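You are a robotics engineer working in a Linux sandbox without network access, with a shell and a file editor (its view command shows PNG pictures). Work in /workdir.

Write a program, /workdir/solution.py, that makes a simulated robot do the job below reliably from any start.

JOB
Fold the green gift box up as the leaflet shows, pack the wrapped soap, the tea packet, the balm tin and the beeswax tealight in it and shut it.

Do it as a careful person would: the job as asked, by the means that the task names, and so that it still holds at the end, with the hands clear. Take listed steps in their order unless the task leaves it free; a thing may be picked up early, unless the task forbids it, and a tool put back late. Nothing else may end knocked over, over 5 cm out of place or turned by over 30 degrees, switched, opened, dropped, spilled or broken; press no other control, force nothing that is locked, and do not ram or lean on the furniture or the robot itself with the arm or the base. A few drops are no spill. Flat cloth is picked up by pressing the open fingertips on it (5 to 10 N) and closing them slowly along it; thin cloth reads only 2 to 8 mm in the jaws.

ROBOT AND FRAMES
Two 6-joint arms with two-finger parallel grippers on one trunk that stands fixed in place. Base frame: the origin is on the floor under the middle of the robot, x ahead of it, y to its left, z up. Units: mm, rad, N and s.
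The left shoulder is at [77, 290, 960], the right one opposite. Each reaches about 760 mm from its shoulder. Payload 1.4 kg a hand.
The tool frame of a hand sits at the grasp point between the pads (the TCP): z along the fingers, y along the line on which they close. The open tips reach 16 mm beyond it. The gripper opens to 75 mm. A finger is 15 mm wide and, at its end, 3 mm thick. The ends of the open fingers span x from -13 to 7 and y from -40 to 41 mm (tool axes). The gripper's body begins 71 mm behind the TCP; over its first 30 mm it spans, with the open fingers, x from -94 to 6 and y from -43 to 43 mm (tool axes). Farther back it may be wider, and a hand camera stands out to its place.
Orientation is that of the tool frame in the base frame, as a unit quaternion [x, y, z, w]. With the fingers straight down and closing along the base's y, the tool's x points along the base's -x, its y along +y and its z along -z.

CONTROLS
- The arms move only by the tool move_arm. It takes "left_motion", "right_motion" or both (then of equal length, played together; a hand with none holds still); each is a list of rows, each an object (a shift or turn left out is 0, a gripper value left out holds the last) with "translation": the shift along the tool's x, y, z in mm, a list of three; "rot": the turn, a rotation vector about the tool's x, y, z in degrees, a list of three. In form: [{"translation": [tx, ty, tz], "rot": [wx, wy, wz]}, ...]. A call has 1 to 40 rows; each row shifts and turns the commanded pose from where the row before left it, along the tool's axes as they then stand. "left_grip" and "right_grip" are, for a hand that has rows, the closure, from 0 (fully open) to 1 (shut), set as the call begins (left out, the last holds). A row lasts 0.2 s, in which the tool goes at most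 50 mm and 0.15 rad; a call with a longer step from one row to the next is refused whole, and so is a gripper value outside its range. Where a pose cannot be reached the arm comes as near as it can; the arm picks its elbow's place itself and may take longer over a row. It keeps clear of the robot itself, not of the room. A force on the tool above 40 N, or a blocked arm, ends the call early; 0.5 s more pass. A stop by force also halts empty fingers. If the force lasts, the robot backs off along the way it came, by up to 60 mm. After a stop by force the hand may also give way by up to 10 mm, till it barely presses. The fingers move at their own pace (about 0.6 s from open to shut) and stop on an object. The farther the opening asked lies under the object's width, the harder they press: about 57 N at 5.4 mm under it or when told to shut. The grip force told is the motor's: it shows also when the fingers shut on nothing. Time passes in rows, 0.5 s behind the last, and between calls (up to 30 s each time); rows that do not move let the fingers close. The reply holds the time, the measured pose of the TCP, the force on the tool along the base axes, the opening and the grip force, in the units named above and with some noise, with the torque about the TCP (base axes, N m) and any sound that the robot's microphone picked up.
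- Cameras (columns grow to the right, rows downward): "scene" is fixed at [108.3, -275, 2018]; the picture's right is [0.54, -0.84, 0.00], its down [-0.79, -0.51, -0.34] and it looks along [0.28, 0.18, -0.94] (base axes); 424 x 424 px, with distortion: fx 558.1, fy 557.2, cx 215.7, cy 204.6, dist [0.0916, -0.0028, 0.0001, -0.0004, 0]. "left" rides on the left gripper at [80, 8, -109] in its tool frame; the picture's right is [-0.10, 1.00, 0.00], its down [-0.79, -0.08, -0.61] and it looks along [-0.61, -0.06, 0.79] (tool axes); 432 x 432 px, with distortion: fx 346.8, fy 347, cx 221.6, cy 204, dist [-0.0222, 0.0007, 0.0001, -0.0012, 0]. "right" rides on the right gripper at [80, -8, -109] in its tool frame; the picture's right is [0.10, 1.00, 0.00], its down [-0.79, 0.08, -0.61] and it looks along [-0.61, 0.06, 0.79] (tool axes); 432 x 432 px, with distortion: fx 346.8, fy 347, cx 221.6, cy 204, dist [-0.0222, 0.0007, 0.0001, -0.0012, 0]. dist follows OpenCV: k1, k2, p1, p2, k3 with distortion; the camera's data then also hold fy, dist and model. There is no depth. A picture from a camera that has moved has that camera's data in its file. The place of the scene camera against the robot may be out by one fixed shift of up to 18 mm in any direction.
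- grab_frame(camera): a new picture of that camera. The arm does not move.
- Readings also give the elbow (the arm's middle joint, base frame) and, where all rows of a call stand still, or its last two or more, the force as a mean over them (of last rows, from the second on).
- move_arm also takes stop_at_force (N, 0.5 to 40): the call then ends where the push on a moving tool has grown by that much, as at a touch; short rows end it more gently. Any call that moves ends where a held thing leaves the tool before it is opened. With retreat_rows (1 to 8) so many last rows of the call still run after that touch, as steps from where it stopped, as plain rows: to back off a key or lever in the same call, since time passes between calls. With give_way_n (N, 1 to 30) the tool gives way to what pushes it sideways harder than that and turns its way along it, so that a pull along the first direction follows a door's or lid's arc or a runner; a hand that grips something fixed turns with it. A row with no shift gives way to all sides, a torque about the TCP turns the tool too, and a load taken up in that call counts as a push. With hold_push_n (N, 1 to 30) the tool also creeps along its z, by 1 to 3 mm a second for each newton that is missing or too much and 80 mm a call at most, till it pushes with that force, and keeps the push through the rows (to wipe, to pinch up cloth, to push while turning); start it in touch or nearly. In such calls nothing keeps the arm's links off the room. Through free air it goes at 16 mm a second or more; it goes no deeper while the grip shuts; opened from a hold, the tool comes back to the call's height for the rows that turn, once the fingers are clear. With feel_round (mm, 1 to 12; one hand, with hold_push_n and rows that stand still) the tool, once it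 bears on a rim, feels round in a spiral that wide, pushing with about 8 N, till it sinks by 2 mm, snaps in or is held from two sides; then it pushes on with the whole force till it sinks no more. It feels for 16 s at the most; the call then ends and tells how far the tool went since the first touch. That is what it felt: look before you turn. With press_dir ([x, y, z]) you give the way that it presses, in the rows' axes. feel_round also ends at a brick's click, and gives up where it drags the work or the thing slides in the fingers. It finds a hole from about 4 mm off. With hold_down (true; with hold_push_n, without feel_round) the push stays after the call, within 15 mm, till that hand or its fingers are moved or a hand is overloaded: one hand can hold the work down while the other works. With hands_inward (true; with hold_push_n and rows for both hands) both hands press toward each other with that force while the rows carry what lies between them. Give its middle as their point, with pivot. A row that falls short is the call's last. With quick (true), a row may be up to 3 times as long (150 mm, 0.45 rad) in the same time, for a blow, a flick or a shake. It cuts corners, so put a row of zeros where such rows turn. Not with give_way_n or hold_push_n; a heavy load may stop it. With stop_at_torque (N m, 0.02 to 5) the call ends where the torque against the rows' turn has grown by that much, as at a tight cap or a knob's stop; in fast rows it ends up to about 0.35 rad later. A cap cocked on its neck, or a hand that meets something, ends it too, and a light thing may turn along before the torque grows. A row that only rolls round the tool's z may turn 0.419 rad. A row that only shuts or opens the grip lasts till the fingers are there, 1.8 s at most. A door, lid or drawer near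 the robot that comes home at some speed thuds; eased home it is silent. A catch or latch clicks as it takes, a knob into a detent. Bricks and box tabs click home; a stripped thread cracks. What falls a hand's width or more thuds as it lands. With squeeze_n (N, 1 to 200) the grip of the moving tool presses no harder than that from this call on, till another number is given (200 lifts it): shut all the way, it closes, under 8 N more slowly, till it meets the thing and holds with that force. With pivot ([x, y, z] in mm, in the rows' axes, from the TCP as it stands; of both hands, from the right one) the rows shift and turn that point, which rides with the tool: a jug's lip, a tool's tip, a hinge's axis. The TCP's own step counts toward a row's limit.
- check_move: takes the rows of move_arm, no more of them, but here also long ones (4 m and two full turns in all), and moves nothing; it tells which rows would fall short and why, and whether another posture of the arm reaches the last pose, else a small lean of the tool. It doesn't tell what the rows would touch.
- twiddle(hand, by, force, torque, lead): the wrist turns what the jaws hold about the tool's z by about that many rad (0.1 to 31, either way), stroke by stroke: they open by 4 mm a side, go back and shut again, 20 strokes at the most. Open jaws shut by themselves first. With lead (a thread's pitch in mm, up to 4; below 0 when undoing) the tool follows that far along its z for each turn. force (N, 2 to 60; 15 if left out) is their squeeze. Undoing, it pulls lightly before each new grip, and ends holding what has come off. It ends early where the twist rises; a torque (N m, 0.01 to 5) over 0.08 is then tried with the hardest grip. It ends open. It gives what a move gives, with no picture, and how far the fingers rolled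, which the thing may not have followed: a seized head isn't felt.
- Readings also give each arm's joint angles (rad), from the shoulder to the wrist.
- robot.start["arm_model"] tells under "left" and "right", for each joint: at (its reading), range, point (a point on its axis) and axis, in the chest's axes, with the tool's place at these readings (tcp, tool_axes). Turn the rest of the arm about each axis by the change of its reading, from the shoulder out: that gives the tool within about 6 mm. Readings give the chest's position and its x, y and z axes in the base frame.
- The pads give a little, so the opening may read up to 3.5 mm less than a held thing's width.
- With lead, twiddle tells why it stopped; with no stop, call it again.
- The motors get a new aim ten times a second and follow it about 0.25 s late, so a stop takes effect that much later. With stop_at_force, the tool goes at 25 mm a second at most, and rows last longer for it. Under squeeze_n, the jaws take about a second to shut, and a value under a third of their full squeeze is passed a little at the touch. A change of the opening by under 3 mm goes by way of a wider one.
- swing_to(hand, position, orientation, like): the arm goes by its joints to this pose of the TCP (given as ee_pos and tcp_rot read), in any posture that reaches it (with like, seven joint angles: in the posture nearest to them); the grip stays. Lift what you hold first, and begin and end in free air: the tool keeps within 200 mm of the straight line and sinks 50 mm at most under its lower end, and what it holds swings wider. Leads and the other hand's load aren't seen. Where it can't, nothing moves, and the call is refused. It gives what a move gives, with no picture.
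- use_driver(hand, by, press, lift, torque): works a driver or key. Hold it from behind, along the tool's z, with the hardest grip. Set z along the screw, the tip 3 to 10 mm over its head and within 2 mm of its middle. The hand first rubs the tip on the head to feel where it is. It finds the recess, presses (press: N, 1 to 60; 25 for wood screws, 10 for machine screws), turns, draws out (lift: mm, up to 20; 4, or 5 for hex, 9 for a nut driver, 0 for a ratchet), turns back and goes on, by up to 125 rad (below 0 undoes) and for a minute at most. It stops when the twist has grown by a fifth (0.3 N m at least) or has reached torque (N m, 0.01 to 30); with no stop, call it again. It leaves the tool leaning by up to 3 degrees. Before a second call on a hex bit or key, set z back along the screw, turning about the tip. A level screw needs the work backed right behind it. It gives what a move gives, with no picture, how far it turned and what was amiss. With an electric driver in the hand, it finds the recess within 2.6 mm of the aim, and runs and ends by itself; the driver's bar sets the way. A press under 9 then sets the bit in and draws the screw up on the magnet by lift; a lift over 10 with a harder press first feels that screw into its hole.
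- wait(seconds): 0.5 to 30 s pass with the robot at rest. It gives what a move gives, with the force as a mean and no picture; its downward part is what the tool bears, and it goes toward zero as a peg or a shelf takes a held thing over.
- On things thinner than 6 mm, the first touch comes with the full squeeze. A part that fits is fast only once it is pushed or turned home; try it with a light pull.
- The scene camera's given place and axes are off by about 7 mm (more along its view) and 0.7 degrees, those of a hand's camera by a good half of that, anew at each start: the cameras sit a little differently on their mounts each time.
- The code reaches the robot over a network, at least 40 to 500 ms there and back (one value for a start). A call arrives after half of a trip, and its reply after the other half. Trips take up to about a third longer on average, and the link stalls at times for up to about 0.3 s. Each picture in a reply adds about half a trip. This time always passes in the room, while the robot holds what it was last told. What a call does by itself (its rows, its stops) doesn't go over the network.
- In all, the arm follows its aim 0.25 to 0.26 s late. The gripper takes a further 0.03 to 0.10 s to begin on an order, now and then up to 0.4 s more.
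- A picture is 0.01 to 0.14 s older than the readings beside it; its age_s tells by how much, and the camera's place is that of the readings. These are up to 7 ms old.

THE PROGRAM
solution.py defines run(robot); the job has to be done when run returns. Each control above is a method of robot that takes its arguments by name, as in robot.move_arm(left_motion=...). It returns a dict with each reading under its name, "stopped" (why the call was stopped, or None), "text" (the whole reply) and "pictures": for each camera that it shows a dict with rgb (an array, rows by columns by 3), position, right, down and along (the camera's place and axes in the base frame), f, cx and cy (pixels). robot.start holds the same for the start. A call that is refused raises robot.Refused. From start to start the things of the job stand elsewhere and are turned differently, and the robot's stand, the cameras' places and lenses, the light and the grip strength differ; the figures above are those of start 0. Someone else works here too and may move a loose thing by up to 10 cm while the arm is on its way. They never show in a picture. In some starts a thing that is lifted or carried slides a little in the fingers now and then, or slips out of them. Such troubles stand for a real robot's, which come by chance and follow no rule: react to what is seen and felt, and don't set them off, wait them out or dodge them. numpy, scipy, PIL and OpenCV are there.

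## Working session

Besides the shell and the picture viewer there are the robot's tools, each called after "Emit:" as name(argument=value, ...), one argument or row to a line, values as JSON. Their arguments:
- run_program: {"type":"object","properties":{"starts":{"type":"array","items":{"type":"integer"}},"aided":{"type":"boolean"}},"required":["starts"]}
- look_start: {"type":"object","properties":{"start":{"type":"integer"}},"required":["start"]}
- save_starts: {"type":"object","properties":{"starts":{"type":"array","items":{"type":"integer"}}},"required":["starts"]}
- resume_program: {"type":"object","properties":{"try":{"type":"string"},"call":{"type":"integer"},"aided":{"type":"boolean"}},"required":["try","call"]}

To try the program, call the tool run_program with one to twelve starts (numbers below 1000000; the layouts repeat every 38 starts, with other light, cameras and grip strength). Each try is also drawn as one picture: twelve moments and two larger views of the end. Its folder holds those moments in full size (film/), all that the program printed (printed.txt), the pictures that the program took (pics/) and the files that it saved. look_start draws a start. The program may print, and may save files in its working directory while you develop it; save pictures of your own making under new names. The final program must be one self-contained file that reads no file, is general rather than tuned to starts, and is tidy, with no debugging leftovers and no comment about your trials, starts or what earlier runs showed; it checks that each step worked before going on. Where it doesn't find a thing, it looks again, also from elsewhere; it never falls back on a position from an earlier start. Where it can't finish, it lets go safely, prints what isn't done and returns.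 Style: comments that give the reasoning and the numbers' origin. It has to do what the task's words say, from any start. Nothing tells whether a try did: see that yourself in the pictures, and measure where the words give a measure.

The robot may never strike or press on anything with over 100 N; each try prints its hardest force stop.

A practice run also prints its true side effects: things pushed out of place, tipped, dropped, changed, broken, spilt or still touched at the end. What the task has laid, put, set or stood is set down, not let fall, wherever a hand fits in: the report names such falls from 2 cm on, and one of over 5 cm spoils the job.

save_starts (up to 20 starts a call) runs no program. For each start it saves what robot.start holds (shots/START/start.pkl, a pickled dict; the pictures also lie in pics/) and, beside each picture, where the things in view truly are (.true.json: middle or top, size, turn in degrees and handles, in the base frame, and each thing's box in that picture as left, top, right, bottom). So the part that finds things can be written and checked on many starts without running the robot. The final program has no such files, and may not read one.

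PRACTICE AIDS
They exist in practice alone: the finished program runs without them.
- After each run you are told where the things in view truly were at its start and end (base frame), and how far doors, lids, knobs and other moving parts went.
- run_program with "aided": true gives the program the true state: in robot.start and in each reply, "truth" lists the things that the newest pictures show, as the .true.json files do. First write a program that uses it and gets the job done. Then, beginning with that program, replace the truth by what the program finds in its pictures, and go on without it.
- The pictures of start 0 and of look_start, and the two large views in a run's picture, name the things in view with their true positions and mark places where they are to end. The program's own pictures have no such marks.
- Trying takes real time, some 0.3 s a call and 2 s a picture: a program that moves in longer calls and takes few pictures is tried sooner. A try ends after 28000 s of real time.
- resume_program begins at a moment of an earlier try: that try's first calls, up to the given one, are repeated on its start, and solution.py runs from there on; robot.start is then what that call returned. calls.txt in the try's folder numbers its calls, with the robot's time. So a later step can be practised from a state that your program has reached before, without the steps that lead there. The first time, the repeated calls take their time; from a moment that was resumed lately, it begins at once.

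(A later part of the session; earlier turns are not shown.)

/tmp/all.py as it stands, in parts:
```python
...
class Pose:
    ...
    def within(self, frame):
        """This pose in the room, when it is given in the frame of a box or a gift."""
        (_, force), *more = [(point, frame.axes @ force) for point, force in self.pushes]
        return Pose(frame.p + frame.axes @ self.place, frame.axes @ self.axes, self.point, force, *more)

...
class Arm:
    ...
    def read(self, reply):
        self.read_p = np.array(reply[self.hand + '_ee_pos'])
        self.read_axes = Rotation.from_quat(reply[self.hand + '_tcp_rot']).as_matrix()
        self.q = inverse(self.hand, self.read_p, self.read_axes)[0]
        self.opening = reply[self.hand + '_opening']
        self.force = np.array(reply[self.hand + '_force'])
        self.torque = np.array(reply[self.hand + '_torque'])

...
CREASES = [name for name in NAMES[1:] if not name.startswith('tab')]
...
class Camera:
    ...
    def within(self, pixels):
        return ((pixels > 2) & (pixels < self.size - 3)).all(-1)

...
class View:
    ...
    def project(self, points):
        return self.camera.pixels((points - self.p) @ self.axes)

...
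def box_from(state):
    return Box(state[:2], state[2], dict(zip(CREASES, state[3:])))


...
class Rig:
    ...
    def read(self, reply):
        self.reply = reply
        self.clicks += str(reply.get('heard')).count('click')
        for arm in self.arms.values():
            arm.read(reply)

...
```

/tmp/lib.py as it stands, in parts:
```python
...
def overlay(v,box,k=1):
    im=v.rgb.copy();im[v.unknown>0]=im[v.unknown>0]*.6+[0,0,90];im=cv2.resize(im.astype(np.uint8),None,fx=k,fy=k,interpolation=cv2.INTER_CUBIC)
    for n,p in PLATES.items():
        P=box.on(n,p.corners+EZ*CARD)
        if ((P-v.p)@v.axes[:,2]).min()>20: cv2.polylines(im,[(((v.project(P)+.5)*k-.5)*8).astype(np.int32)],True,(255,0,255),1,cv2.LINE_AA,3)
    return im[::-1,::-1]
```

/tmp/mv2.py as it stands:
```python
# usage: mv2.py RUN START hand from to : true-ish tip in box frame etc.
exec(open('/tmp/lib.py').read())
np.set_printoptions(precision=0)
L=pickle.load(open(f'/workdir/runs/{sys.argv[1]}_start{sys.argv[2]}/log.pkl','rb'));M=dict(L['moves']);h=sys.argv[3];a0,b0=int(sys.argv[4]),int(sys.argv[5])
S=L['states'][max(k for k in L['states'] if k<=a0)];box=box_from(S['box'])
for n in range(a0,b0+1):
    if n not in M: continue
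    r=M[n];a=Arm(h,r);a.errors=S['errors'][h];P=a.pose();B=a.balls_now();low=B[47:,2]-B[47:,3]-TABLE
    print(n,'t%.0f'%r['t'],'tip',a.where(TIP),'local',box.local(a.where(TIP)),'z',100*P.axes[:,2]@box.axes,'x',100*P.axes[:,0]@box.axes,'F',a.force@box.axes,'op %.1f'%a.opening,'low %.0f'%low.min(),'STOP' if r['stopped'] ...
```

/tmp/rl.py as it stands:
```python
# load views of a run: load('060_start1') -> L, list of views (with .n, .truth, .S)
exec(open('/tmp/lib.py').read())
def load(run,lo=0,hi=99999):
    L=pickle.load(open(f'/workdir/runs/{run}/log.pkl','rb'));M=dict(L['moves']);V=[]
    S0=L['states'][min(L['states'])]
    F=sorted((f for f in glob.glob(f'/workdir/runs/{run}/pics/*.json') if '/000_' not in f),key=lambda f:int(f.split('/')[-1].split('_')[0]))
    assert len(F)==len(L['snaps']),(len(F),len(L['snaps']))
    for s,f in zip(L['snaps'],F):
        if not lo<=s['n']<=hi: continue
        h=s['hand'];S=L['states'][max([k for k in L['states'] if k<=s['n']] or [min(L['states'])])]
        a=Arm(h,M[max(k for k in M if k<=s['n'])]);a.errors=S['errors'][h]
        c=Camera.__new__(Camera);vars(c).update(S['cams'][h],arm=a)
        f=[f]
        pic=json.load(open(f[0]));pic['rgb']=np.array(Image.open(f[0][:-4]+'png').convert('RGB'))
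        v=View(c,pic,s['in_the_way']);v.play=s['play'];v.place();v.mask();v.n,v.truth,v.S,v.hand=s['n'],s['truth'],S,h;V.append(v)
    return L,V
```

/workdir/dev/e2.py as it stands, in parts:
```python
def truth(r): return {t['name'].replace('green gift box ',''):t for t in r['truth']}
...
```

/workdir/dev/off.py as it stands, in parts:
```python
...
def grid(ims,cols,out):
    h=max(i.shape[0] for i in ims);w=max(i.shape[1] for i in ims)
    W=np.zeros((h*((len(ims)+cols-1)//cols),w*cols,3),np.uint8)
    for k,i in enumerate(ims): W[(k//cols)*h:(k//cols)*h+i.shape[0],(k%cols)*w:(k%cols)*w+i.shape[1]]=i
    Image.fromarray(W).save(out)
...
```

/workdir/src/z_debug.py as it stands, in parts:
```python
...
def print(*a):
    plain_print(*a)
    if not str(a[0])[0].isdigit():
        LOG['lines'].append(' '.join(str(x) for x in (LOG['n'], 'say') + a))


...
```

```bash
cd /workdir; sed -n 245,320p runs/067_start176/lines.txt | cut -c1-200; python3 /tmp/mv2.py 067 176 left 739 750;python3 /tmp/mv2.py 067 176 right 739 750; python3 - <<'EOF'
exec(open('/tmp/rl.py').read())
L,V=load('067_start176',640,795)
print([(v.n,v.hand) for v in V])
grid([overlay(v,box_from(v.S['box'])) for v in V if v.n in (740,) or 660<v.n<740][-8:],4)
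print(dict(zip(['x','y','yaw']+CREASES,V[-3].S['box'].round())))
print({k:round(t['now']) for k,t in [v for v in V if v.n==740][0].truth.items() if 'now' in t})
EOF
```

```text
546 shift ((12.0), 'right', (0, 1, -30), None) to [ 403. -150.  730.] 15.000000000000014
548   confirm 0.84 [0.1 0.6 0. ] 0.2 59
558 box 0.84 [ 401. -150.] 15  | off [ 6. -3.] -0 top=85
558 plan StandBack back -17 ('left', (1, 0), ((-20, -5, 3.0), 73))
558 carry soap 14 left 1 [402. 200.] -> [613. -11.] 150
560   traced soap 1.26 [402. 200. 730.] 0 [1. 0. 0.] 0 | ([394.0, 204.0, 739.0], 180.0)
568   soap gripped 39.5 [409.4 194.3 745.1] | ([394.0, 199.0, 739.0], 180.0, 0)
577   soap down 39.5 [614.6 -12.6 729.7] | ([606.0, -7.0, 739.0], 149.0, 1)
580   traced soap 1.21 [613. -11. 730.] 150 [-1. -2.  0.] 150 | ([606.0, -7.0, 739.0], 149.0)
581   soap left [612. -13. 730.] | ([606.0, -7.0, 739.0], 149.0, 0)
581 plan StandBack back -8 ('left', (1, 0), ((-20, -5, 3.0), 198))
583   confirm 0.67 [ 0.8 -1.7  0. ] -0.2 183
590   lifted | back -0 lid 14 flap 58
592   behind | back 12 lid 14 flap 58
596   up | back 90 lid 12 flap 58
601 box 0.82 [ 405. -160.] 14 back 41 lid 2 | off [ 7. -5.] -0 top=95 inner=84
601   state 599 cpu 67
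601 best place [ 403. -100.] 15 11 value -9 for packing of 63
601 shift ((15.0), 'right', (0, 1, 0), None) to [ 403. -100.  730.] 14.999999999999995
603   confirm 0.85 [-1.5  1.4  0. ] 0.2 77
614 box 0.79 [408. -98.] 15  | off [ 6. -3.] -0 top=94 inner=85
614   state 612 cpu 73
614 pack tea packet -18
614 carry tea packet -20 left 1 [580.  236.5] -> [403. 164.] 90
616   traced tea packet 1.21 [580.  236.5 730. ] 77 [-5. -1.  0.] 77 | ([566.0, 241.0, 739.0], 78.0)
621   tea packet gripped 43.7 [575.8 233.7 740. ] | ([566.0, 241.0, 739.0], 78.0, 0)
628   tea packet down 43.7 [401.6 164.1 729.7] | ([392.0, 168.0, 739.0], -89.0, 1)
631   traced tea packet 0.00 [403. 164. 730.] 90 None None | ([394.0, 168.0, 739.0], -89.0)
635   gift tea packet 2 ['0.38+0.41', '0.32+-0.01', '0.15+0.00', '0.24+-0.03'] [403. 163. 730.] 92 | ([394.0, 168.0, 739.0], -89.0)
635   tea packet left [403. 163. 730.] | ([394.0, 168.0, 739.0], -89.0, 0)
635   state 633 cpu 79
635 pack tea packet 2
635 carry tea packet 2 left 1 [403. 163.] -> [375.4 -79.1] 15
637   traced tea packet 0.00 [403. 163. 730.] 92 None None | ([394.0, 168.0, 739.0], -89.0)
640   gift tea packet 2 ['0.39+0.42', '0.33+0.01', '0.24+-0.03'] [403.  161.5 730. ] 90 | ([394.0, 168.0, 739.0], -89.0)
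640   state 638 cpu 79
640 pack tea packet 2
640 carry tea packet 2 left 1 [403.  161.5] -> [375.4 -79.1] 15
642   traced tea packet 0.00 [403.  161.5 730. ] 90 None None | ([394.0, 168.0, 739.0], -89.0)
649   tea packet gripped 44.0 [402.8 160.8 738.7] | ([393.0, 168.0, 739.0], -89.0, 0)
655   confirm 0.80 [ 1.1 -1.   0. ] 0.1 131
661   tea packet down 44.0 [375.  -80.6 732.1] | ([370.0, -76.0, 743.0], -164.0, 0)
664   traced tea packet 1.35 [375.4 -79.1 733. ] 15 [1. 1. 0.] 15 | ([369.0, -75.0, 742.0], -165.0)
665   tea packet left [376.4 -78.1 733. ] | ([369.0, -75.0, 742.0], -165.0, 0)
665   state 665 cpu 80
665 pack soap -4
665 carry soap -4 right 0 [612. -13.] -> [ 381.7 -121.9] 15
667   traced soap 1.10 [612. -13. 730.] 150 [3. 3. 0.] 147 | ([606.0, -7.0, 739.0], 149.0)
672   soap gripped 60.0 [615.8  -8.9 743.5] | ([607.0, -8.0, 739.0], 149.0, 0)
677   confirm 0.77 [0.9 2.2 0. ] 0.1 126
684   soap down 60.0 [ 383.8 -121.4  733.2] | ([378.0, -121.0, 743.0], -163.0, 0)
687   traced soap 0.00 [ 381.7 -121.9  733. ] 15 None None | ([376.0, -123.0, 742.0], -165.0)
691   gift soap 2 ['0.69+0.48', '0.34+0.00'] [ 380.5 -127.4  733. ] 16 | ([376.0, -123.0, 742.0], -165.0)
691   soap left [ 380.5 -127.4  733. ] | ([376.0, -123.0, 742.0], -165.0, 0)
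691   state 689 cpu 81
691 pack balm tin 3
691 carry balm tin 3 left 0 [661.   97.5] -> [437.8 -64.5] 15
693   traced balm tin 1.01 [661.   97.5 730. ] 0 [-3.  1.  0.] 0 | ([651.0, 104.0, 739.0], -23.0)
698   balm tin gripped 48.4 [658.   99.6 743.1] | ([651.0, 105.0, 739.0], -22.0, 0)
703   confirm 0.71 [-3.9 -3.6  0. ] -0.5 59
710   balm tin down 48.4 [438.4 -66.7 730.7] | ([432.0, -62.0, 742.0], 13.0, 0)
713   traced balm tin 0.92 [437.8 -64.5 733. ] 15 None None | ([431.0, -61.0, 742.0], 13.0)
717   gift balm tin 2 ['0.56+0.39'] [437.5 -64.5 733. ] 0 | ([431.0, -61.0, 742.0], 13.0)
717   balm tin left [437.5 -64.5 733. ] | ([431.0, -61.0, 742.0], 13.0, 0)
717   state 715 cpu 82
717 pack tealight 7
717 carry tealight 7 left 0 [507. 163.] -> [ 450.4 -111.8] 15
719   traced tealight 1.17 [507. 163. 730.] 0 [1. 1. 0.] 0 | ([499.0, 168.0, 738.0], -1.0)
723   tealight gripped 37.8 [508.  163.9 743.1] | ([499.0, 168.0, 738.0], -1.0, 0)
729   confirm 0.67 [-2.1  0.5  0. ] -1.1 39
734   tealight down 37.8 [ 450.  -112.   732.7] | ([442.0, -108.0, 742.0], -66.0, 0)
737   traced tealight 0.98 [ 450.4 -111.8  733. ] 15 [-1. -1.  0.] 0 | ([443.0, -108.0, 741.0], -66.0)
738   tealight left [ 449.4 -112.8  733. ] | ([443.0, -108.0, 741.0], -66.0, 0)
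738   state 738 cpu 82
738 plan Shut lid 11 ('left', (1, 0), (1, 0))
740   confirm 0.79 [-3.2 -1.2  0. ] -0.9 94
739 t1461 tip [340. 136. 822.] local [ -4. 244.  92.] z [ -1. -74. -67.] x [-100.   -1.    2.] F [-0.  1.  2.] op 74.6 low 180 
741 t1463 tip [341. 136. 822.] local [ -4. 244.  92.] z [ -1. -74. -67.] x [-100.   -1.    2.] F [1. 1. 2.] op 74.6 low 179 
742 t1464 tip [341. 136. 822.] local [ -4. 244.  92.] z [ -1. -74. -67.] x [-100.   -1.    2.] F [0. 1. 2.] op 74.6 low 179 
743 t1465 tip [340. 136. 822.] local [ -4. 244.  92.] z [ -1. -74. -67.] x [-100.   -1.    2.] F [1. 1. 2.] op 74.6 low 179 
744 t1466 tip [340. 136. 822.] local [ -4. 244.  92.] z [ -1. -74. -67.] x [-100.   -1.    2.] F [1. 1. 2.] op 74.6 low 179 
745 t1468 tip [352.  98. 797.] local [ -3. 204.  67.] z [ -3. -76. -65.] x [-100.    1.    4.] F [-4. 17. 10.] op 74.5 low 150 
746 t1470 tip [391. -39. 844.] local [ -1.  62. 114.] z [ -1. -76. -65.] x [-100.    2.   -1.] F [-4.  4.  4.] op 75.0 low 198 
747 t1472 tip [395. -49. 835.] local [  1.  51. 105.] z [ -4. -69. -72.] x [-100.    1.    4.] F [-3. 16. 17.] op 74.7 low 200 
748 t1474 tip [396. -56. 818.] local [ 0. 44. 88.] z [ -2. -68. -74.] x [-100.   -0.    2.] F [-2.  4.  8.] op 74.8 low 188 
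749 t1476 tip [398. -64. 796.] local [ 0. 36. 66.] z [  1. -62. -79.] x [-100.    1.   -2.] F [-3.  5.  6.] op 74.8 low 176 
750 t1477 tip [393. -60. 787.] local [-4. 41. 57.] z [ -1. -60. -80.] x [-100.    2.   -1.] F [ 0. -1.  4.] op 75.2 low 169 
739 t1461 tip [ 437. -197.  810.] local [   3. -103.   80.] z [  0.  57. -82.] x [-100.    0.   -0.] F [-7.  2.  0.] op 0.1 low 183 
741 t1463 tip [ 423. -177.  772.] local [ -6. -80.  42.] z [  0.  57. -82.] x [-100.    1.    1.] F [ 0. -0.  2.] op 0.1 low 146 
742 t1464 tip [ 419. -172.  769.] local [ -8. -74.  39.] z [ -0.  57. -82.] x [-100.    2.    2.] F [ 5. -2. -1.] op 0.1 low 143 
743 t1465 tip [ 425. -171.  771.] local [ -2. -75.  41.] z [  1.  57. -82.] x [-100.    2.   -1.] F [-0.  0. -3.] op 0.1 low 148 
744 t1466 tip [ 423. -171.  773.] local [ -4. -74.  43.] z [  1.  58. -82.] x [-100.    1.   -0.] F [ 5. -2. -3.] op 0.1 low 149 
745 t1468 tip [ 433. -199.  773.] local [  -2. -104.   43.] z [  3.  50. -86.] x [-100.    2.   -3.] F [  2. -10.   2.] op 0.1 low 160 
746 t1470 tip [ 429. -175.  779.] local [  1. -80.  49.] z [  3.  56. -83.] x [-100.    1.   -3.] F [ 1. -3.  0.] op 0.1 low 160 
747 t1472 tip [ 429. -174.  780.] local [  1. -79.  50.] z [  3.  56. -83.] x [-100.    1.   -3.] F [ 1. -5. -0.] op 0.1 low 160 
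748 t1474 tip [ 436. -220.  797.] local [  -4. -124.   67.] z [  1.  43. -90.] x [-100.    3.   -0.] F [ 1. -1. -2.] op 0.1 low 190 
749 t1476 tip [ 432. -213.  794.] local [  -6. -117.   64.] z [  -1.    1. -100.] x [-100.    1.    1.] F [ 6. -1. -1.] op 0.1 low 211 
750 t1477 tip [ 428. -202.  800.] local [  -7. -105.   70.] z [  -1.   -2. -100.] x [-100.    2.    1.] F [ 4. -1. -2.] op 0.1 low 217 
[(640, 'right'), (642, 'left'), (655, 'left'), (664, 'left'), (667, 'right'), (677, 'right'), (687, 'right'), (690, 'left'), (691, 'right'), (693, 'left'), (703, 'left'), (713, 'left'), (716, 'left'), (717, 'right'), (719, 'left'), (729, 'left'), (737, 'left'), (740, 'right'), (792, 'left'), (793, 'right'), (795, 'left')]
{'x': np.float64(408.0), 'y': np.float64(-98.0), 'yaw': np.float64(15.0), 'front': np.float64(89.0), 'top': np.float64(88.0), 'inner': np.float64(92.0), 'back': np.float64(40.0), 'lid': np.float64(2.0), 'flap': np.float64(58.0), 'side+': np.float64(89.0), 'side-': np.float64(89.0), 'front ear+': np.float64(90.0), 'front ear-': np.float64(90.0), 'back ear+': np.float64(92.0), 'back ear-': np.float64(92.0), 'wing+': np.float64(96.0), 'wing-': np.float64(92.0)}
{'side-': 90, 'back ear-': 86, 'front ear-': 90, 'wing-': 93, 'back': 35, 'lid': 1, 'front': 89, 'top': 94, 'inner': 85, 'flap': 58, 'wing+': 96, 'back ear+': 88, 'side+': 90, 'front ear+': 90}
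```

View /tmp/m.png

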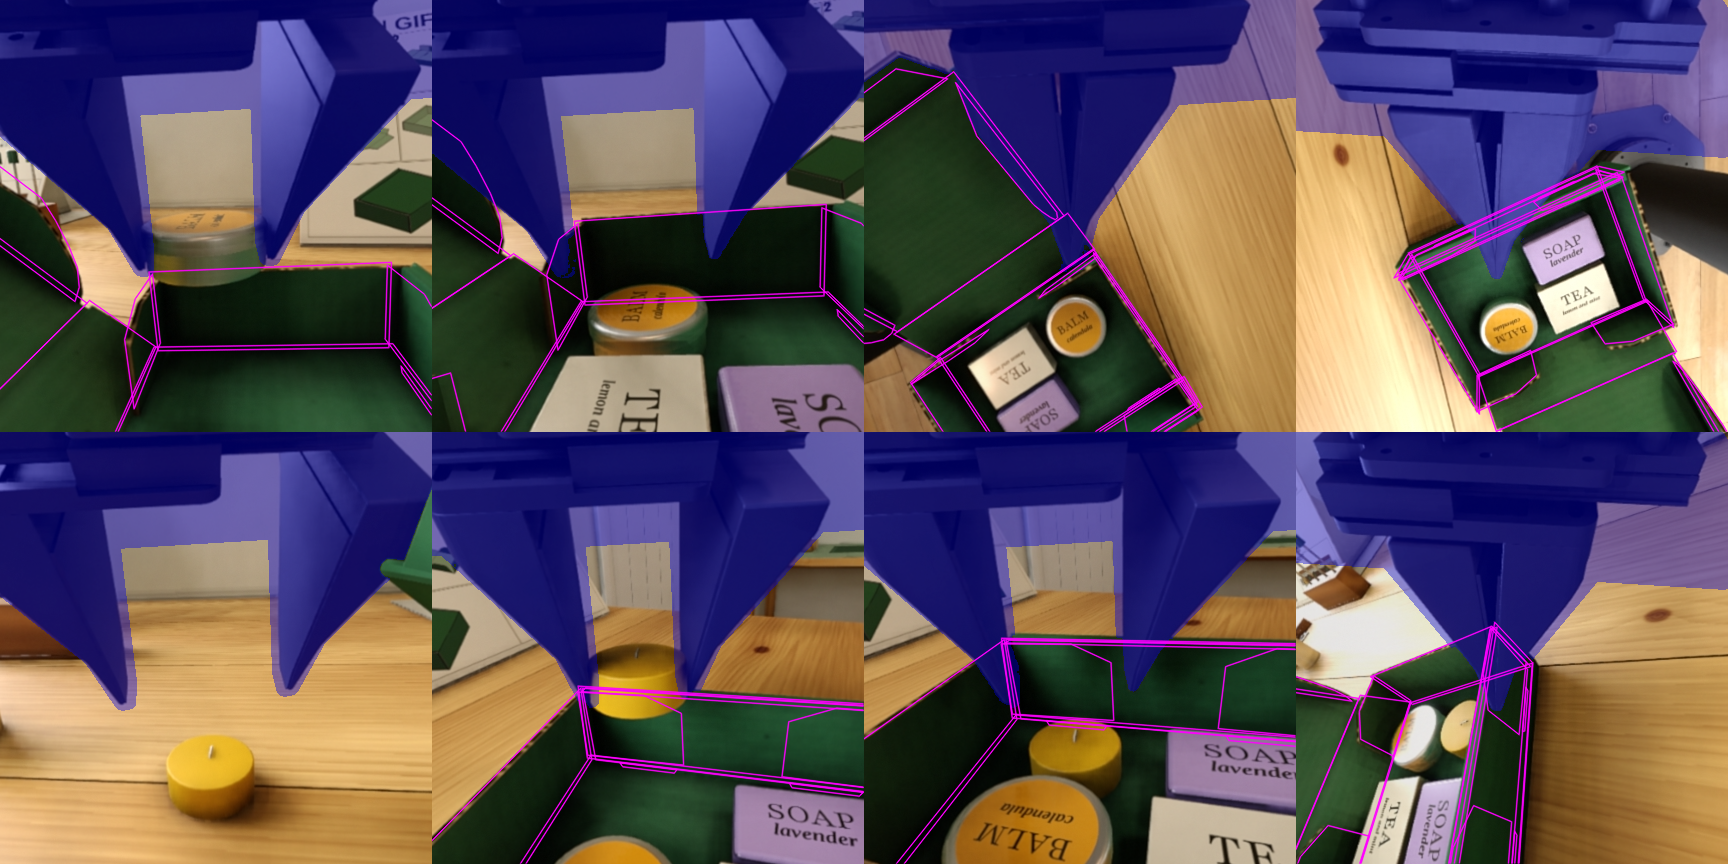

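```bash
cd /workdir; python3 /tmp/mv2.py 067 158 left 738 748; python3 - <<'EOF'
exec(open('/tmp/rl.py').read())
L,V=load('067_start158',742,805)
print([(v.n,v.hand) for v in V]);print(V[0].truth['balm tin'])
t=np.array(V[0].truth['balm tin']['centre'])+[-7,3,0]
ims=[]
for v in V:
    px=v.project(t)
    if v.camera.within(px) and not v.hidden[int(px[1]),int(px[0])]:
        im=v.rgb.astype(np.uint8).copy();cv2.circle(im,px.astype(int).tolist(),35,(255,0,255),1);ims.append(im[::-1,::-1]);print(v.n)
grid(ims[:8],4)
EOF
```

```text
738 t1502 tip [645. 148. 758.] local [207. 212.  28.] z [ 62. -16. -77.] x [-74.  19. -64.] F [-8. -1.  2.] op 73.5 low 162 
739 t1504 tip [641. 148. 736.] local [202. 211.   6.] z [ 61. -17. -77.] x [-75.  19. -63.] F [-3. -0.  4.] op 73.5 low 141 
740 t1504 tip [644. 147. 736.] local [206. 211.   6.] z [ 62. -17. -77.] x [-74.  19. -64.] F [-6. -0.  2.] op 73.5 low 140 
741 t1508 tip [647. 145. 736.] local [210. 210.   6.] z [ 63. -17. -76.] x [-73.  20. -65.] F [-6. -0.  3.] op 48.4 low 140 
742 t1510 tip [643. 146. 763.] local [205. 210.  33.] z [ 62. -17. -77.] x [-74.  19. -64.] F [ 1.  1. -3.] op 48.4 low 167 
743 t1512 tip [590. 164. 984.] local [150. 214. 254.] z [ 61. -16. -78.] x [-75.  19. -63.] F [-3. -1. -0.] op 28.0 low 260 STOP
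744 t1521 tip [599. 162. 747.] local [159. 214.  17.] z [ 62. -16. -77.] x [-74.  19. -64.] F [ 2. -1.  2.] op 0.2 low 152 
745 t1522 tip [599. 162. 736.] local [158. 214.   6.] z [ 62. -16. -77.] x [-74.  19. -64.] F [1. 1. 2.] op 0.2 low 140 
746 t1524 tip [611. 162. 737.] local [171. 217.   7.] z [ 64. -15. -75.] x [-73.  19. -66.] F [-6. -0.  2.] op 0.2 low 140 
747 t1525 tip [601. 176. 798.] local [157. 228.  68.] z [ 66. -15. -74.] x [-72.  19. -67.] F [ 7.  0. -2.] op 0.2 low 198 
748 t1530 tip [575. 235. 908.] local [116. 278. 178.] z [ 29. -55. -79.] x [ 22. -76.  61.] F [-4. -4. -0.] op 0.2 low 236 
[(749, 'left'), (750, 'right'), (752, 'left'), (753, 'right'), (755, 'left'), (756, 'right'), (758, 'left'), (759, 'right'), (761, 'left'), (762, 'right'), (764, 'left'), (765, 'right'), (768, 'left'), (769, 'right'), (772, 'left'), (773, 'right'), (776, 'left'), (777, 'right'), (779, 'left'), (780, 'right'), (782, 'left'), (783, 'right'), (785, 'left'), (786, 'right'), (788, 'left'), (789, 'right'), (791, 'left'), (792, 'right'), (794, 'left'), (795, 'right'), (797, 'left'), (798, 'right'), (800, 'left'), (801, 'right'), (804, 'left'), (805, 'right')]
{'name': 'balm tin', 'centre': [679.0, 285.0, 739.0], 'size': [50.0, 50.0, 18.0], 'yaw': 111.0, 'tilt': 180, 'foot_top_z': [730.0, 748.0]}
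749
750
752
753
755
758
761
764
779
788
794
797
```

View /tmp/m.png

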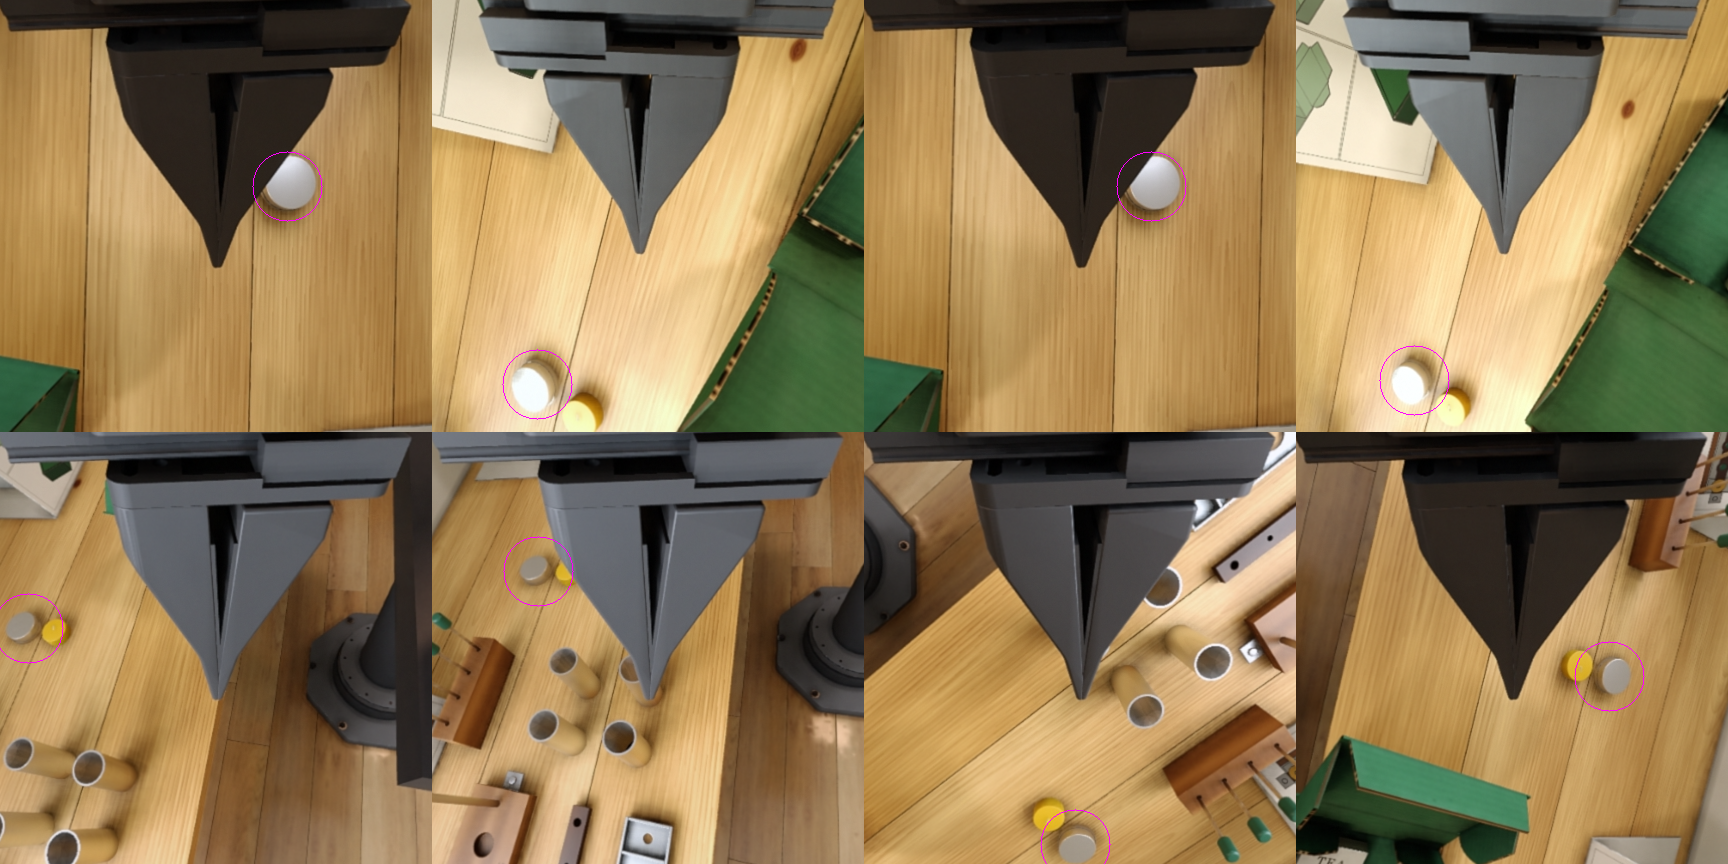

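```bash
cd /workdir; cat src/e_room.py
```

```text
# ---------------------------------------------------------------- the gifts and the table

PURPLE, PALE, YELLOW = range(3)
# Half length, half width, radius of the corners, height, and the colour that marks it.
GIFT_SHAPES = {
    'soap': (30, 20, 2, 18, PURPLE),
    'tea packet': (30, 22, 1, 18, PALE),
    'tealight': (19.5, 19.5, 19.5, 16, YELLOW),
    'balm tin': (25, 25, 25, 18, PALE),
}
TIN_LABEL = 21.3  # radius of the orange label inside the tin's bare rim


class Gift:
    """A gift where it lies: the middle of its underside, and the heading of its length."""

    def __init__(self, name, p, yaw=0.0):
        self.name, self.p, self.yaw, self.axes = name, np.array(p, float), yaw, spin(yaw)
        length, width, self.corner, self.height, self.colour = GIFT_SHAPES[name]
        self.half, self.round = np.array([length, width]), self.corner == length

    def corners(self, grown=0.0):
        """Points around the underside, then around the top."""
        angles = np.arange(7.5, 360, 15)
        ways = np.c_[cos(angles), sin(angles)]
        outline = np.c_[np.sign(ways) * (self.half - self.corner) + ways * (self.corner + grown), 0 * angles]
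        return self.p + np.vstack([outline, outline + EZ * self.height]) @ self.axes.T

    def side_distance(self, points):
        beyond = np.abs((points - self.p) @ self.axes[:, :2]) - self.half + self.corner
        return np.linalg.norm(np.maximum(beyond, 0), axis=-1) - self.corner

    def distance(self, points):
        side, above = self.side_distance(points), points[..., 2] - self.p[2] - self.height
        return np.where(above > 0, np.hypot(np.maximum(side, 0), above), side)


def colour_shares(view):
    """Brightness, and the shares of red, green and blue in it."""
    rgb = cv2.GaussianBlur(view.rgb, (0, 0), 0.7)
    total = rgb.sum(-1)
    return total, *np.moveaxis(rgb, -1, 0) / (total + 10)


def ramp(value, none, full):
    return np.clip((value - none) / (full - none), 0, 1).astype(np.float32)


def gift_colours(view):
    """How purple, pale and yellow each pixel is.

    Blue's share is 0.2 on wood and 0.3 on white; the yellow measure is 0.12 on
    wood and 0.24 on wax. Glare shifts both, hence the wide ramps.
    """
    total, red, green, blue = colour_shares(view)
    lit = ramp(total, 130, 220) * ramp(view.greenness, 0.12, 0.05)
    purple = ramp(green, 0.315, 0.295) * ramp(blue, 0.28, 0.33) * ramp(total, 80, 140)
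    yellow = ramp(green - blue - 0.6 * (red - green), 0.05, 0.24)
    return np.dstack([purple, ramp(blue, 0.21, 0.3) * lit * (1 - purple), yellow * lit])


def gift_pattern(gift, cell, level, view=None):
    """Weights by colour that give 1 on a perfect match: its colour within its outline, none just outside."""
    half = int(50 / cell)

    def area(grown, part=slice(None)):
        points = view.feet(gift.corners(grown)[part], level) if view else gift.corners(grown)
        fine = np.zeros((4 * (2 * half + 1),) * 2, np.float32)
        paint(fine, ((points - gift.p) / cell + half) * 4 + 1.5, 1)
        return cv2.resize(fine, None, fx=0.25, fy=0.25, interpolation=cv2.INTER_AREA)

    def even(weights):
        return weights / weights.sum()

    body, top = area(0), slice(24, None)
    around = even(area(5) - body)
    pattern = np.zeros(body.shape + (3,), np.float32)
    if gift.name == 'balm tin':
        label = area(TIN_LABEL - gift.corner, top)
        pattern[..., YELLOW] = 0.6 * (even(label) - even(body - label))
        pattern[..., PALE] = 0.6 * (even(body - label) - around / 2 - even(label) / 2)
    else:
        # Print covers the middle, and it is the rim that tells the place.
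        pattern[..., gift.colour] = even(body - 0.6 * area(-7, top)) - around
    if gift.name == 'tealight':
        # The tin's label is nearly as yellow, but has a pale rim.
        pattern[..., PALE] = 0.7 * (even(area(12) - area(8)) - even(area(6) - area(2)))
    return pattern


def match_gift(gift, views, low, high, cell, yaws):
    """Places over an area, the gift's best match at each, and the heading among yaws that gives it.

    On coarse cells the views are merged; on fine ones each has its own outline, sides and all.
    """
    fine, half = cell < 2, int(50 / cell)
    level = gift.p[2] - TABLE + gift.height * (1 if fine else 0.6)
    grid = table_grid(low - half * cell, high + (half + 0.5) * cell, cell, level)
    places = grid[half:-half, half:-half] - EZ * (level + TABLE - gift.p[2])
    layers = []
    for view, colours in views:
        pixels = view.project(grid)
        shown = view.shows(pixels).astype(np.float32)
        if shown[half:-half, half:-half].any():
            layers.append((view, shown, sample(colours, pixels) * shown[..., None]))
    if layers and not fine:
        count = sum(shown for _, shown, _ in layers)
        layers = [(None, np.minimum(count, 1), sum(layer[2] for layer in layers) / np.maximum(count, 1)[..., None])]
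    scores = []
    for yaw in yaws:
        total = weight = np.zeros(places.shape[:2])
        for view, shown, colours in layers:
            pattern = gift_pattern(Gift(gift.name, gift.p, yaw), cell, level, view)
            extent = np.abs(pattern).sum(-1)
            share = ramp(cv2.matchTemplate(shown, extent / extent.sum(), cv2.TM_CCORR), 0.6, 1)
            total, weight = total + share * cv2.matchTemplate(colours, pattern, cv2.TM_CCORR), weight + share
        scores.append(total / (weight + 0.15))
    return places.reshape(-1, 3), np.max(scores, 0).ravel(), np.array(yaws)[np.argmax(scores, 0).ravel()]


def weakest_side(gift, views):
    """Contrast across the poorest quarter of a gift's outline. A corner of some larger thing has none there."""
    inset, colour = (TIN_LABEL - gift.corner, YELLOW) if gift.name == 'balm tin' else (0, gift.colour)
    total, count = np.zeros(48), np.zeros(48)
    for view, colours in views:
        outline = gift.corners(inset)[24 * bool(inset):]
        hull = cv2.convexHull(view.feet(outline, gift.p[2] - TABLE)[:, :2].astype(np.float32))[:, 0] - gift.p[:2]
        middle = (hull.min(0) + hull.max(0)) / 2
        ways = np.c_[cos(np.arange(48) * 7.5), sin(np.arange(48) * 7.5)]
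        normals = (np.roll(hull, -1, 0) - hull) @ [[0, -1], [1, 0]]
        radii = 1 / (ways @ normals.T / (((hull - middle) * normals).sum(1) + 1e-9)).max(1)
        pixels = view.project(gift.p + np.stack([np.c_[middle + ways * (radii[:, None] + d), 0 * radii] for d in (-2.5, 2.5)]))
        shown = view.shows(pixels).all(0)
        inner, outer = sample(colours, pixels)[..., colour]
        total, count = total + shown * (inner - outer), count + shown
    total, count = (ndimage.uniform_filter1d(a, 12, mode='wrap') for a in (total, count))
    return (total / (count + 0.1)).min()


def likely_places(name, views, low, high, others, floor):
    """Up to four places in an area where a gift may lie, each with its score."""
    gift = Gift(name, [0, 0, TABLE + floor])
    steps = np.arange(1) if gift.round else np.arange(-3, 4)
    places, scores, yaws = match_gift(gift, views, np.array(low[:2], float), np.array(high[:2], float), 3.0,
                                      [0] if gift.round else range(0, 180, 15))
    for other in others:
        scores *= other.side_distance(places) > 5
    likely = []
    for _ in range(4):
        k = scores.argmax()
        if scores[k] < 0.12:
            break
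        gift = Gift(name, places[k], yaws[k])
        scores *= np.linalg.norm(places - gift.p, axis=1) > 30
        for reach, cell, step in ((9, 1.5, 5), (3, 1.0, 1.5)):
            near, match, turned = match_gift(gift, views, gift.p[:2] - reach, gift.p[:2] + reach, cell, gift.yaw + step * steps)
            gift = Gift(name, near[match.argmax()], turned[match.argmax()])
        side = weakest_side(gift, views)
        find_gifts.score.setdefault(name, []).append("%.2f+%.2f" % (match.max(), side))  #DBG
        if side > 0.08 or gift.colour == PURPLE and match.max() > 0.45:  # nothing else is purple
            likely.append((match.max() + side, gift))
    return likely


def find_gifts(names, views, low, high, others, floor=0.0):
    """Search an area for gifts that lie at the height floor, and give those that show.

    In glare the two round ones look much alike, so the places are dealt out for the best sum of scores.
    """
    def value(choice):
        gifts = [gift for _, gift in choice if gift]
        return all(np.linalg.norm(a.p - b.p) > 30 for a, b in combinations(gifts, 2)) * sum(score for score, _ in choice)

    find_gifts.score = {}  #DBG
    views = [(view, gift_colours(view)) for view in views]
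    absent = (0.4, None)  # a gift scores 0.5 to 1.4, bare wood and the gear less than this
    choices = product(*([absent] + likely_places(name, views, low, high, others, floor) for name in names))
    return [gift for _, gift in max(choices, key=value) if gift]


def gift_outline(view, gift):
    """Points 3 mm apart on the level edges of a gift that a camera sees, and the edges' directions."""
    ring = gift.corners()[:24]
    lengths = np.r_[0, np.cumsum(np.linalg.norm(np.roll(ring, -1, 0) - ring, axis=1))]
    marks = np.arange(0, lengths[-1], 3)
    below, ahead = (np.column_stack([np.interp(at, lengths[:-1], axis, period=lengths[-1]) for axis in ring.T])
                    for at in (marks, marks + 0.1))
    ways = unit(ahead - below)
    facing = (np.cross(ways, EZ) * (view.p - below)).sum(1) > 0
    return np.vstack([below + EZ * gift.height, below[facing]]), np.vstack([ways, ways[facing]])


def trace_gift(view, gift, box):
    """Find a gift in a close-up, within 18 mm and 15 degrees of where it should be; None if it is not there.

    From so near, glare and shade spoil the colours, so it goes by the outline.
    """
    total, red, green, blue = colour_shares(view)
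    layers = np.dstack([np.log(total + 30) / 0.03, blue / 0.005, (green - red) / 0.005])  # in units of the wood's grain
    down, right = np.gradient(cv2.GaussianBlur(layers, (0, 0), 1), axis=(0, 1))
    # Each pixel's edge as a vector at twice its angle, so that both contrasts count alike; none is longer than 1.
    edges = np.dstack([(right ** 2 - down ** 2).sum(-1), 2 * (right * down).sum(-1)])
    edges /= 1 + (right ** 2 + down ** 2).sum(-1, keepdims=True)
    shifts = table_grid((-18, -18), (19, 19), 1.0, -TABLE).reshape(-1, 1, 3)
    best = 0.92, None  # a gift scores over 1; a wrong place that shares two of its sides, up to 0.85
    trace_gift.score = 0  #DBG
    for yaw in [0] if gift.round else gift.yaw + np.arange(-15, 16, 3):
        points, ways = gift_outline(view, Gift(gift.name, gift.p, yaw))
        pixels, (across, along) = view.project(points + shifts), unit(view.project(points + ways) - view.project(points)).T
        shown = view.shows(pixels) & (box.cast(view.p, points - view.p)[0] > 0.97)
        votes = shown * (sample(edges, pixels) * np.c_[along ** 2 - across ** 2, -2 * across * along]).sum(-1)
        side = np.eye(4)[np.round((heading(ways.T) - yaw) / 90).astype(int) % 4]
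        scores = votes.sum(1) / (shown.sum(1) + 5) + 0.5 * np.sort(votes @ side / (shown @ side + 2))[:, 1]
        trace_gift.score = max(trace_gift.score, scores.max())  #DBG
        if scores.max() > best[0]:
            best = scores.max(), Gift(gift.name, gift.p + shifts[scores.argmax(), 0], yaw)
    return best[1]


class Room:
    """The table's edges, and the height of whatever else stands on it."""

    CELL = 10.0
    LOW, HIGH = np.array([100.0, -700.0, TABLE]), np.array([1000.0, 800.0])
    EASEL, EASEL_SLOPE = 280.0, 2.2  # the leaflet's stand: its height, and its rise per mm behind its foot
    GEAR, TUBE = 145.0, 85.0  # heights of the tallest candle gear and of the mould tubes

    def __init__(self):
        self.near = self.right = None
        self.grid = table_grid(self.LOW, self.HIGH, self.CELL)
        self.assume(490)

    def assume(self, reach):
        """Until they are seen, reckon with low things up to x = reach, and the easel's height beyond."""
        self.set_heights(np.where(self.grid[..., 0] > reach, self.EASEL, self.TUBE))

    def set_heights(self, heights):
        self.heights = heights
        free = np.arange(0, 420, self.CELL) >= heights[..., None]
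        self.field = (ndimage.distance_transform_edt(free) - 0.5) * self.CELL

    def distance(self, points):
        cells = np.moveaxis((points - self.LOW) / self.CELL, -1, 0)
        return ndimage.map_coordinates(self.field, cells, order=1, mode='nearest')

    def inside(self, points):
        """How far points lie within the table's near edge and right end."""
        return np.minimum(points[..., 0] - self.near, points[..., 1] - self.right)

    def find_edges(self, views):
        """The top is more yellow than the floor; its edges run along the base's axes."""
        cell, low = 4.0, np.array([100.0, -700.0])
        grid = table_grid(low, (750, 300), cell)
        steps = [[], []]
        for view in views:
            pixels = view.project(grid)
            red, green, blue = np.moveaxis(sample(view.rgb, pixels), -1, 0)
            yellow = np.where(view.shows(pixels) & (sample(view.greenness, pixels) < 0.05), green - blue, np.nan)
            for axis in (0, 1):
                steps[axis].append(np.clip(np.roll(yellow, -2, axis) - np.roll(yellow, 2, axis), -20, 20))
        edges = []
        for axis in (0, 1):
            step = np.array(steps[axis])
            rise = np.nansum(step, (0, 2 - axis)) / (np.isfinite(step).sum((0, 2 - axis)) + 150)
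            rise = ndimage.uniform_filter1d(rise, 4)[:100]
            edges.append(low[axis] + (rise.argmax() - 0.5) * cell)
        self.near, self.right = edges

    def find_things(self, views, from_above, box, gifts):
        """Map what stands on the table: it is where no picture sees wood, the card or a gift."""
        on_table = self.inside(self.grid) > 8
        unknown = on_table & (cKDTree(box.cloud()[:, :2]).query(self.grid[..., :2], distance_upper_bound=20)[0] > 20)
        taken = unknown.copy()
        for view in views:
            view.mask(gifts)
            total, _, green, blue = colour_shares(view)
            pixels = view.project(self.grid)
            wood = view.shows(pixels) & unknown & (np.abs(sample(blue, pixels) - 0.2) < 0.06)
            if wood.sum() > 30:
                usual = [np.median(sample(image, pixels)[wood]) for image in (total, green, blue)]
                bare = (total > 0.3 * usual[0]) & (np.abs(green - usual[1]) < 0.022) & (np.abs(blue - usual[2]) < 0.055)
                bare = cv2.blur((bare | (view.covered > 0)).astype(np.float32), (5, 5))
                taken &= ~(view.shows(pixels) & (sample(bare, pixels) > 0.7))
        taken = ndimage.binary_opening(taken, np.ones((3, 3)))
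        depth = np.cumsum(taken, 0) - np.maximum.accumulate(np.cumsum(taken, 0) * ~taken, 0)
        heights = taken * np.clip(depth * self.CELL * self.EASEL_SLOPE, self.GEAR, self.EASEL)
        tubes = self.find_tubes(from_above) * on_table
        # The tubes stand in a group past the gifts, and one may have been missed: keep above all from the first one on.
        past = self.grid[0, :, 1] > max([gift.p[1] + 25 for gift in gifts] + [box.corners()[:, 1].max()])
        tubes |= np.maximum.accumulate(tubes.any(0) & past) & on_table
        self.set_heights(np.maximum(heights, tubes * (self.TUBE + 5)))

    def find_tubes(self, views):
        """The mould tubes have the colour of the wood; only the pale rings of their mouths show."""
        cell = self.CELL / 5
        grid = table_grid(self.LOW, self.HIGH, cell, self.TUBE)
        radii = np.hypot(*np.mgrid[-13:14, -13:14]) * cell
        ring, around = (ramp(np.abs(radii - radius), 2.5, 0.5) for radius in (15.5, 21))
        total = weight = 0
        for view in views:
            pixels = view.project(grid)
            shown = ((sample(view.covered, pixels) == 0) & view.camera.within(pixels)).astype(np.float32)
            share = ramp(cv2.filter2D(shown, -1, around / around.sum()), 0.6, 1)
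            pale = sample(gift_colours(view)[..., PALE], pixels) * shown
            match = cv2.filter2D(pale, -1, ring / ring.sum() - 1.5 * around / around.sum())
            total, weight = total + share * cv2.dilate(match, np.ones((3, 3))), weight + share
        self.dbg = total / (weight + 0.3)  #DBG
        mouths = (total / (weight + 0.3) > 0.27).astype(np.uint8)
        return cv2.dilate(mouths, (radii < 20).astype(np.uint8))[::5, ::5] > 0
```

```bash
cd /workdir; grep -B9 -A3 "say Trouble" runs/067_start167/lines.txt | cut -c1-170; sed -n '/^732 carry balm/,+8p' runs/067_start167/lines.txt | cut -c1-170; echo ======; grep -B8 -A2 "say Trouble" runs/067_start156/lines.txt | cut -c1-170; echo; grep -h "route" runs/067*/lines.txt | cut -c1-200 | head -40
```

```text
278   push 155 [-3.4  1.5 -3.6] | top 152
283 box 0.89 [ 446. -135.] 394 front 0 top 93 inner -4 | off [-2.  1.] 0 top=89 inner=2
283   state 281 cpu 51
283 plan Overfold front -8 ('right', (0, -1, 0, -3), ((-35, 20, 3.0), 177))
285   confirm 0.89 [-0.4 -0.6  0. ] -0.1 131
292   edge -5.0 lifted [44.4  9.6] True | front 14 top 100 inner 2 front 14
293   edge -5.0 lifted [37.3 18.7] False | front 25 top 98 inner 2 front 25
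299   edge -5.0 lifted [40.3  9.1] False | front 22 top 93 inner 2 front 22
305   edge -5.0 lifted [38.  13.2] False | front 27 top 93 inner 2 front 27
307 say Trouble: the fingers slip off the edge of the front
314 box 0.88 [ 439. -129.] 394 front 10 top 90 inner 1 | off [-2. -0.] -0 
314   state 312 cpu 52
314 plan Overfold front -3 ('right', (0, -1, 15, -20), ((0, 20, 3.0), 172))
--
386   drag 0.71 [0.7 1.1] [-7.6 -0.3]
387   drag 1.00 [0.4 2.4] [-2.9  3.8]
391 box 0.65 [411. -79.] 380  | off [-1. -1.] -1 front=18 top=90 inner=2 side-=88
391 shift ((14.0), 'left', ((0, 150, 3.0), 57), ((0, 20, 3.0), 6)) to [ 403. -100.  730.] 375.0
393   confirm 0.85 [-0.8 -1.9  0. ] 0.9 84
395   drag 1.00 [3.2 0.6] [-1.6  1.5]
399 box 0.80 [408. -97.] 377  | off [-0. -0.] -0 front=19 top=90 inner=1
399 plan Overfold front -1 ('right', (0, -1, 30, -3), ((0, 20, 3.0), 109))
401   confirm 0.27 [-1.9  1.6  0. ] -0.0 120
401 say Trouble: the box has been moved
408 box 0.76 [406. -97.] 377 front 19 top 88 inner 3 | off [-2.  0.] -0 
408   state 406 cpu 72
408 plan Overfold front 2 ('right', (0, -1, 0, -10), ((0, 20, 3.0), 221))
--
803   upper [19.4 85.4] tuck [-64.6  63.9] | back 83 lid 63 flap 90
804   upper [19.5 85.3] tuck [-114.6   67.9] | back 83 lid 63 flap 65
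808   upper [13.8 84.2] tuck [-82.6  76. ] | back 88 lid 60 flap 71
809   upper [ 2.5 92.4] tuck [-59.2  63. ] | back 86 lid 62 flap 108
810   upper [ 3.  92.6] tuck [-55.2  62.1] | back 83 lid 65 flap 108
814   upper [ 1.7 78.5] tuck [-55.4  37.8] | back 85 lid 74 flap 103
814   span 126
815   upper [ 2.3 75.2] tuck [-57.4  40.5] | back 85 lid 75 flap 103
816 stopped stopped in row 5 (left hand): the force on the tool passed its limit at 40 N (the readings are from after the stop); the
816 say Trouble: stopped in row 5 (left hand): the force on the tool passed its limit at 40 N (the readings are from after the stop)
824 box 0.89 [ 373. -170.] 347 back 87 lid 93 flap 86 | off [-2. -1.] -0 inner=89
824   state 822 cpu 103
824 plan PressLid lid 14 ('right', ((0, -35, 48), 28), None)
732 carry balm tin 3 right 0 [379. 288.] -> [ 422.7 -138. ] 346
734   traced balm tin 0.87 [379. 288. 730.] 0 None None | ([379.0, 286.0, 739.0], 129.0)
740 stopped stopped in row 2 (right hand): the arm was blocked; the commanded pose is now the measured one
745   balm tin gripped 48.5 [378.8 291.3 745.6] | ([377.0, 287.0, 739.0], 129.0, 0)
750   confirm 0.81 [-3.7 -1.9  0. ] 0.4 51
756   balm tin down 48.5 [ 424.8 -136.3  733.7] | ([426.0, -137.0, 742.0], 95.0, 1)
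759   traced balm tin 1.09 [ 422.7 -138.   733. ] 346 [-3. -2.  0.] 0 | ([426.0, -137.0, 742.0], 95.0)
760   balm tin left [ 419.7 -140.   733. ] | ([426.0, -137.0, 742.0], 95.0, 0)
760   state 760 cpu 99
======
631   upper [14.9 78.2] tuck [-113.1   69.7] | back 90 lid 65 flap 66
635   upper [11.2 83.3] tuck [-76.   64.8] | back 90 lid 60 flap 80
636   upper [ 5.  88.4] tuck [-59.9  60.4] | back 90 lid 58 flap 105
637   upper [ 7.7 87.9] tuck [-55.9  57.9] | back 85 lid 64 flap 104
641   upper [ 5.7 77.6] tuck [-53.8  38.6] | back 85 lid 74 flap 103
641   span 128
642   upper [ 3.6 74.5] tuck [-57.9  40.1] | back 85 lid 75 flap 103
643 stopped stopped in row 3 (left hand): the force on the tool passed its limit at 40 N (the readings are from after the stop); the
643 say Trouble: stopped in row 3 (left hand): the force on the tool passed its limit at 40 N (the readings are from after the stop)
651 box 0.77 [ 315. -157.] 358 back 87 lid 92 flap 86 | off [ 4. -2.] -0 top=85
651   state 649 cpu 94

132   route left lacks 12 [ 64.  49.  31. 288. 300. 377. 401.  -5.] [ 19.  49.  31. 268. 257. 347. 342. -31.] [135. 182.  31. 308. 257. 363. 342. -28.]
537   route left lacks 21 [ 28.  76.  31. 125. 585. 101. 494.  49.] [ 28.  76.  31. 125. 585. 101. 396. -65.] [ 58. 197.  31. 379. 672. 358. 396. -51.]
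740   route left lacks 10 [  2.  32.  31. 461. 244. 300.] [  2.  32.  27. 175.  50.  56.] [ 61.  70.  27. 175.  50.  56.]
586   route left lacks 15 [130.  50.  31. 117. 126. 165. 144.  59.] [ 67.  50.  31. 117. 126. 165. 144. -53.] [ 96. 205.  31. 379. 338. 442. 392. -53.]
398   route right lacks 34 [ 94. 180.  31. 440. 410. 496. 459. 131.] [ -8.  48.  31. 189. 117. 265. 172.  -9.] [ 32.  48.  31. 189. 117. 265. 172.  11.]
398   route right lacks 8 [ 94. 180.  31. 440. 410. 496. 459. 206.] [ 32.  48.  31. 189. 117. 265. 172. -31.] [ 32.  48.  31. 189. 117. 265. 172. -29.]
```

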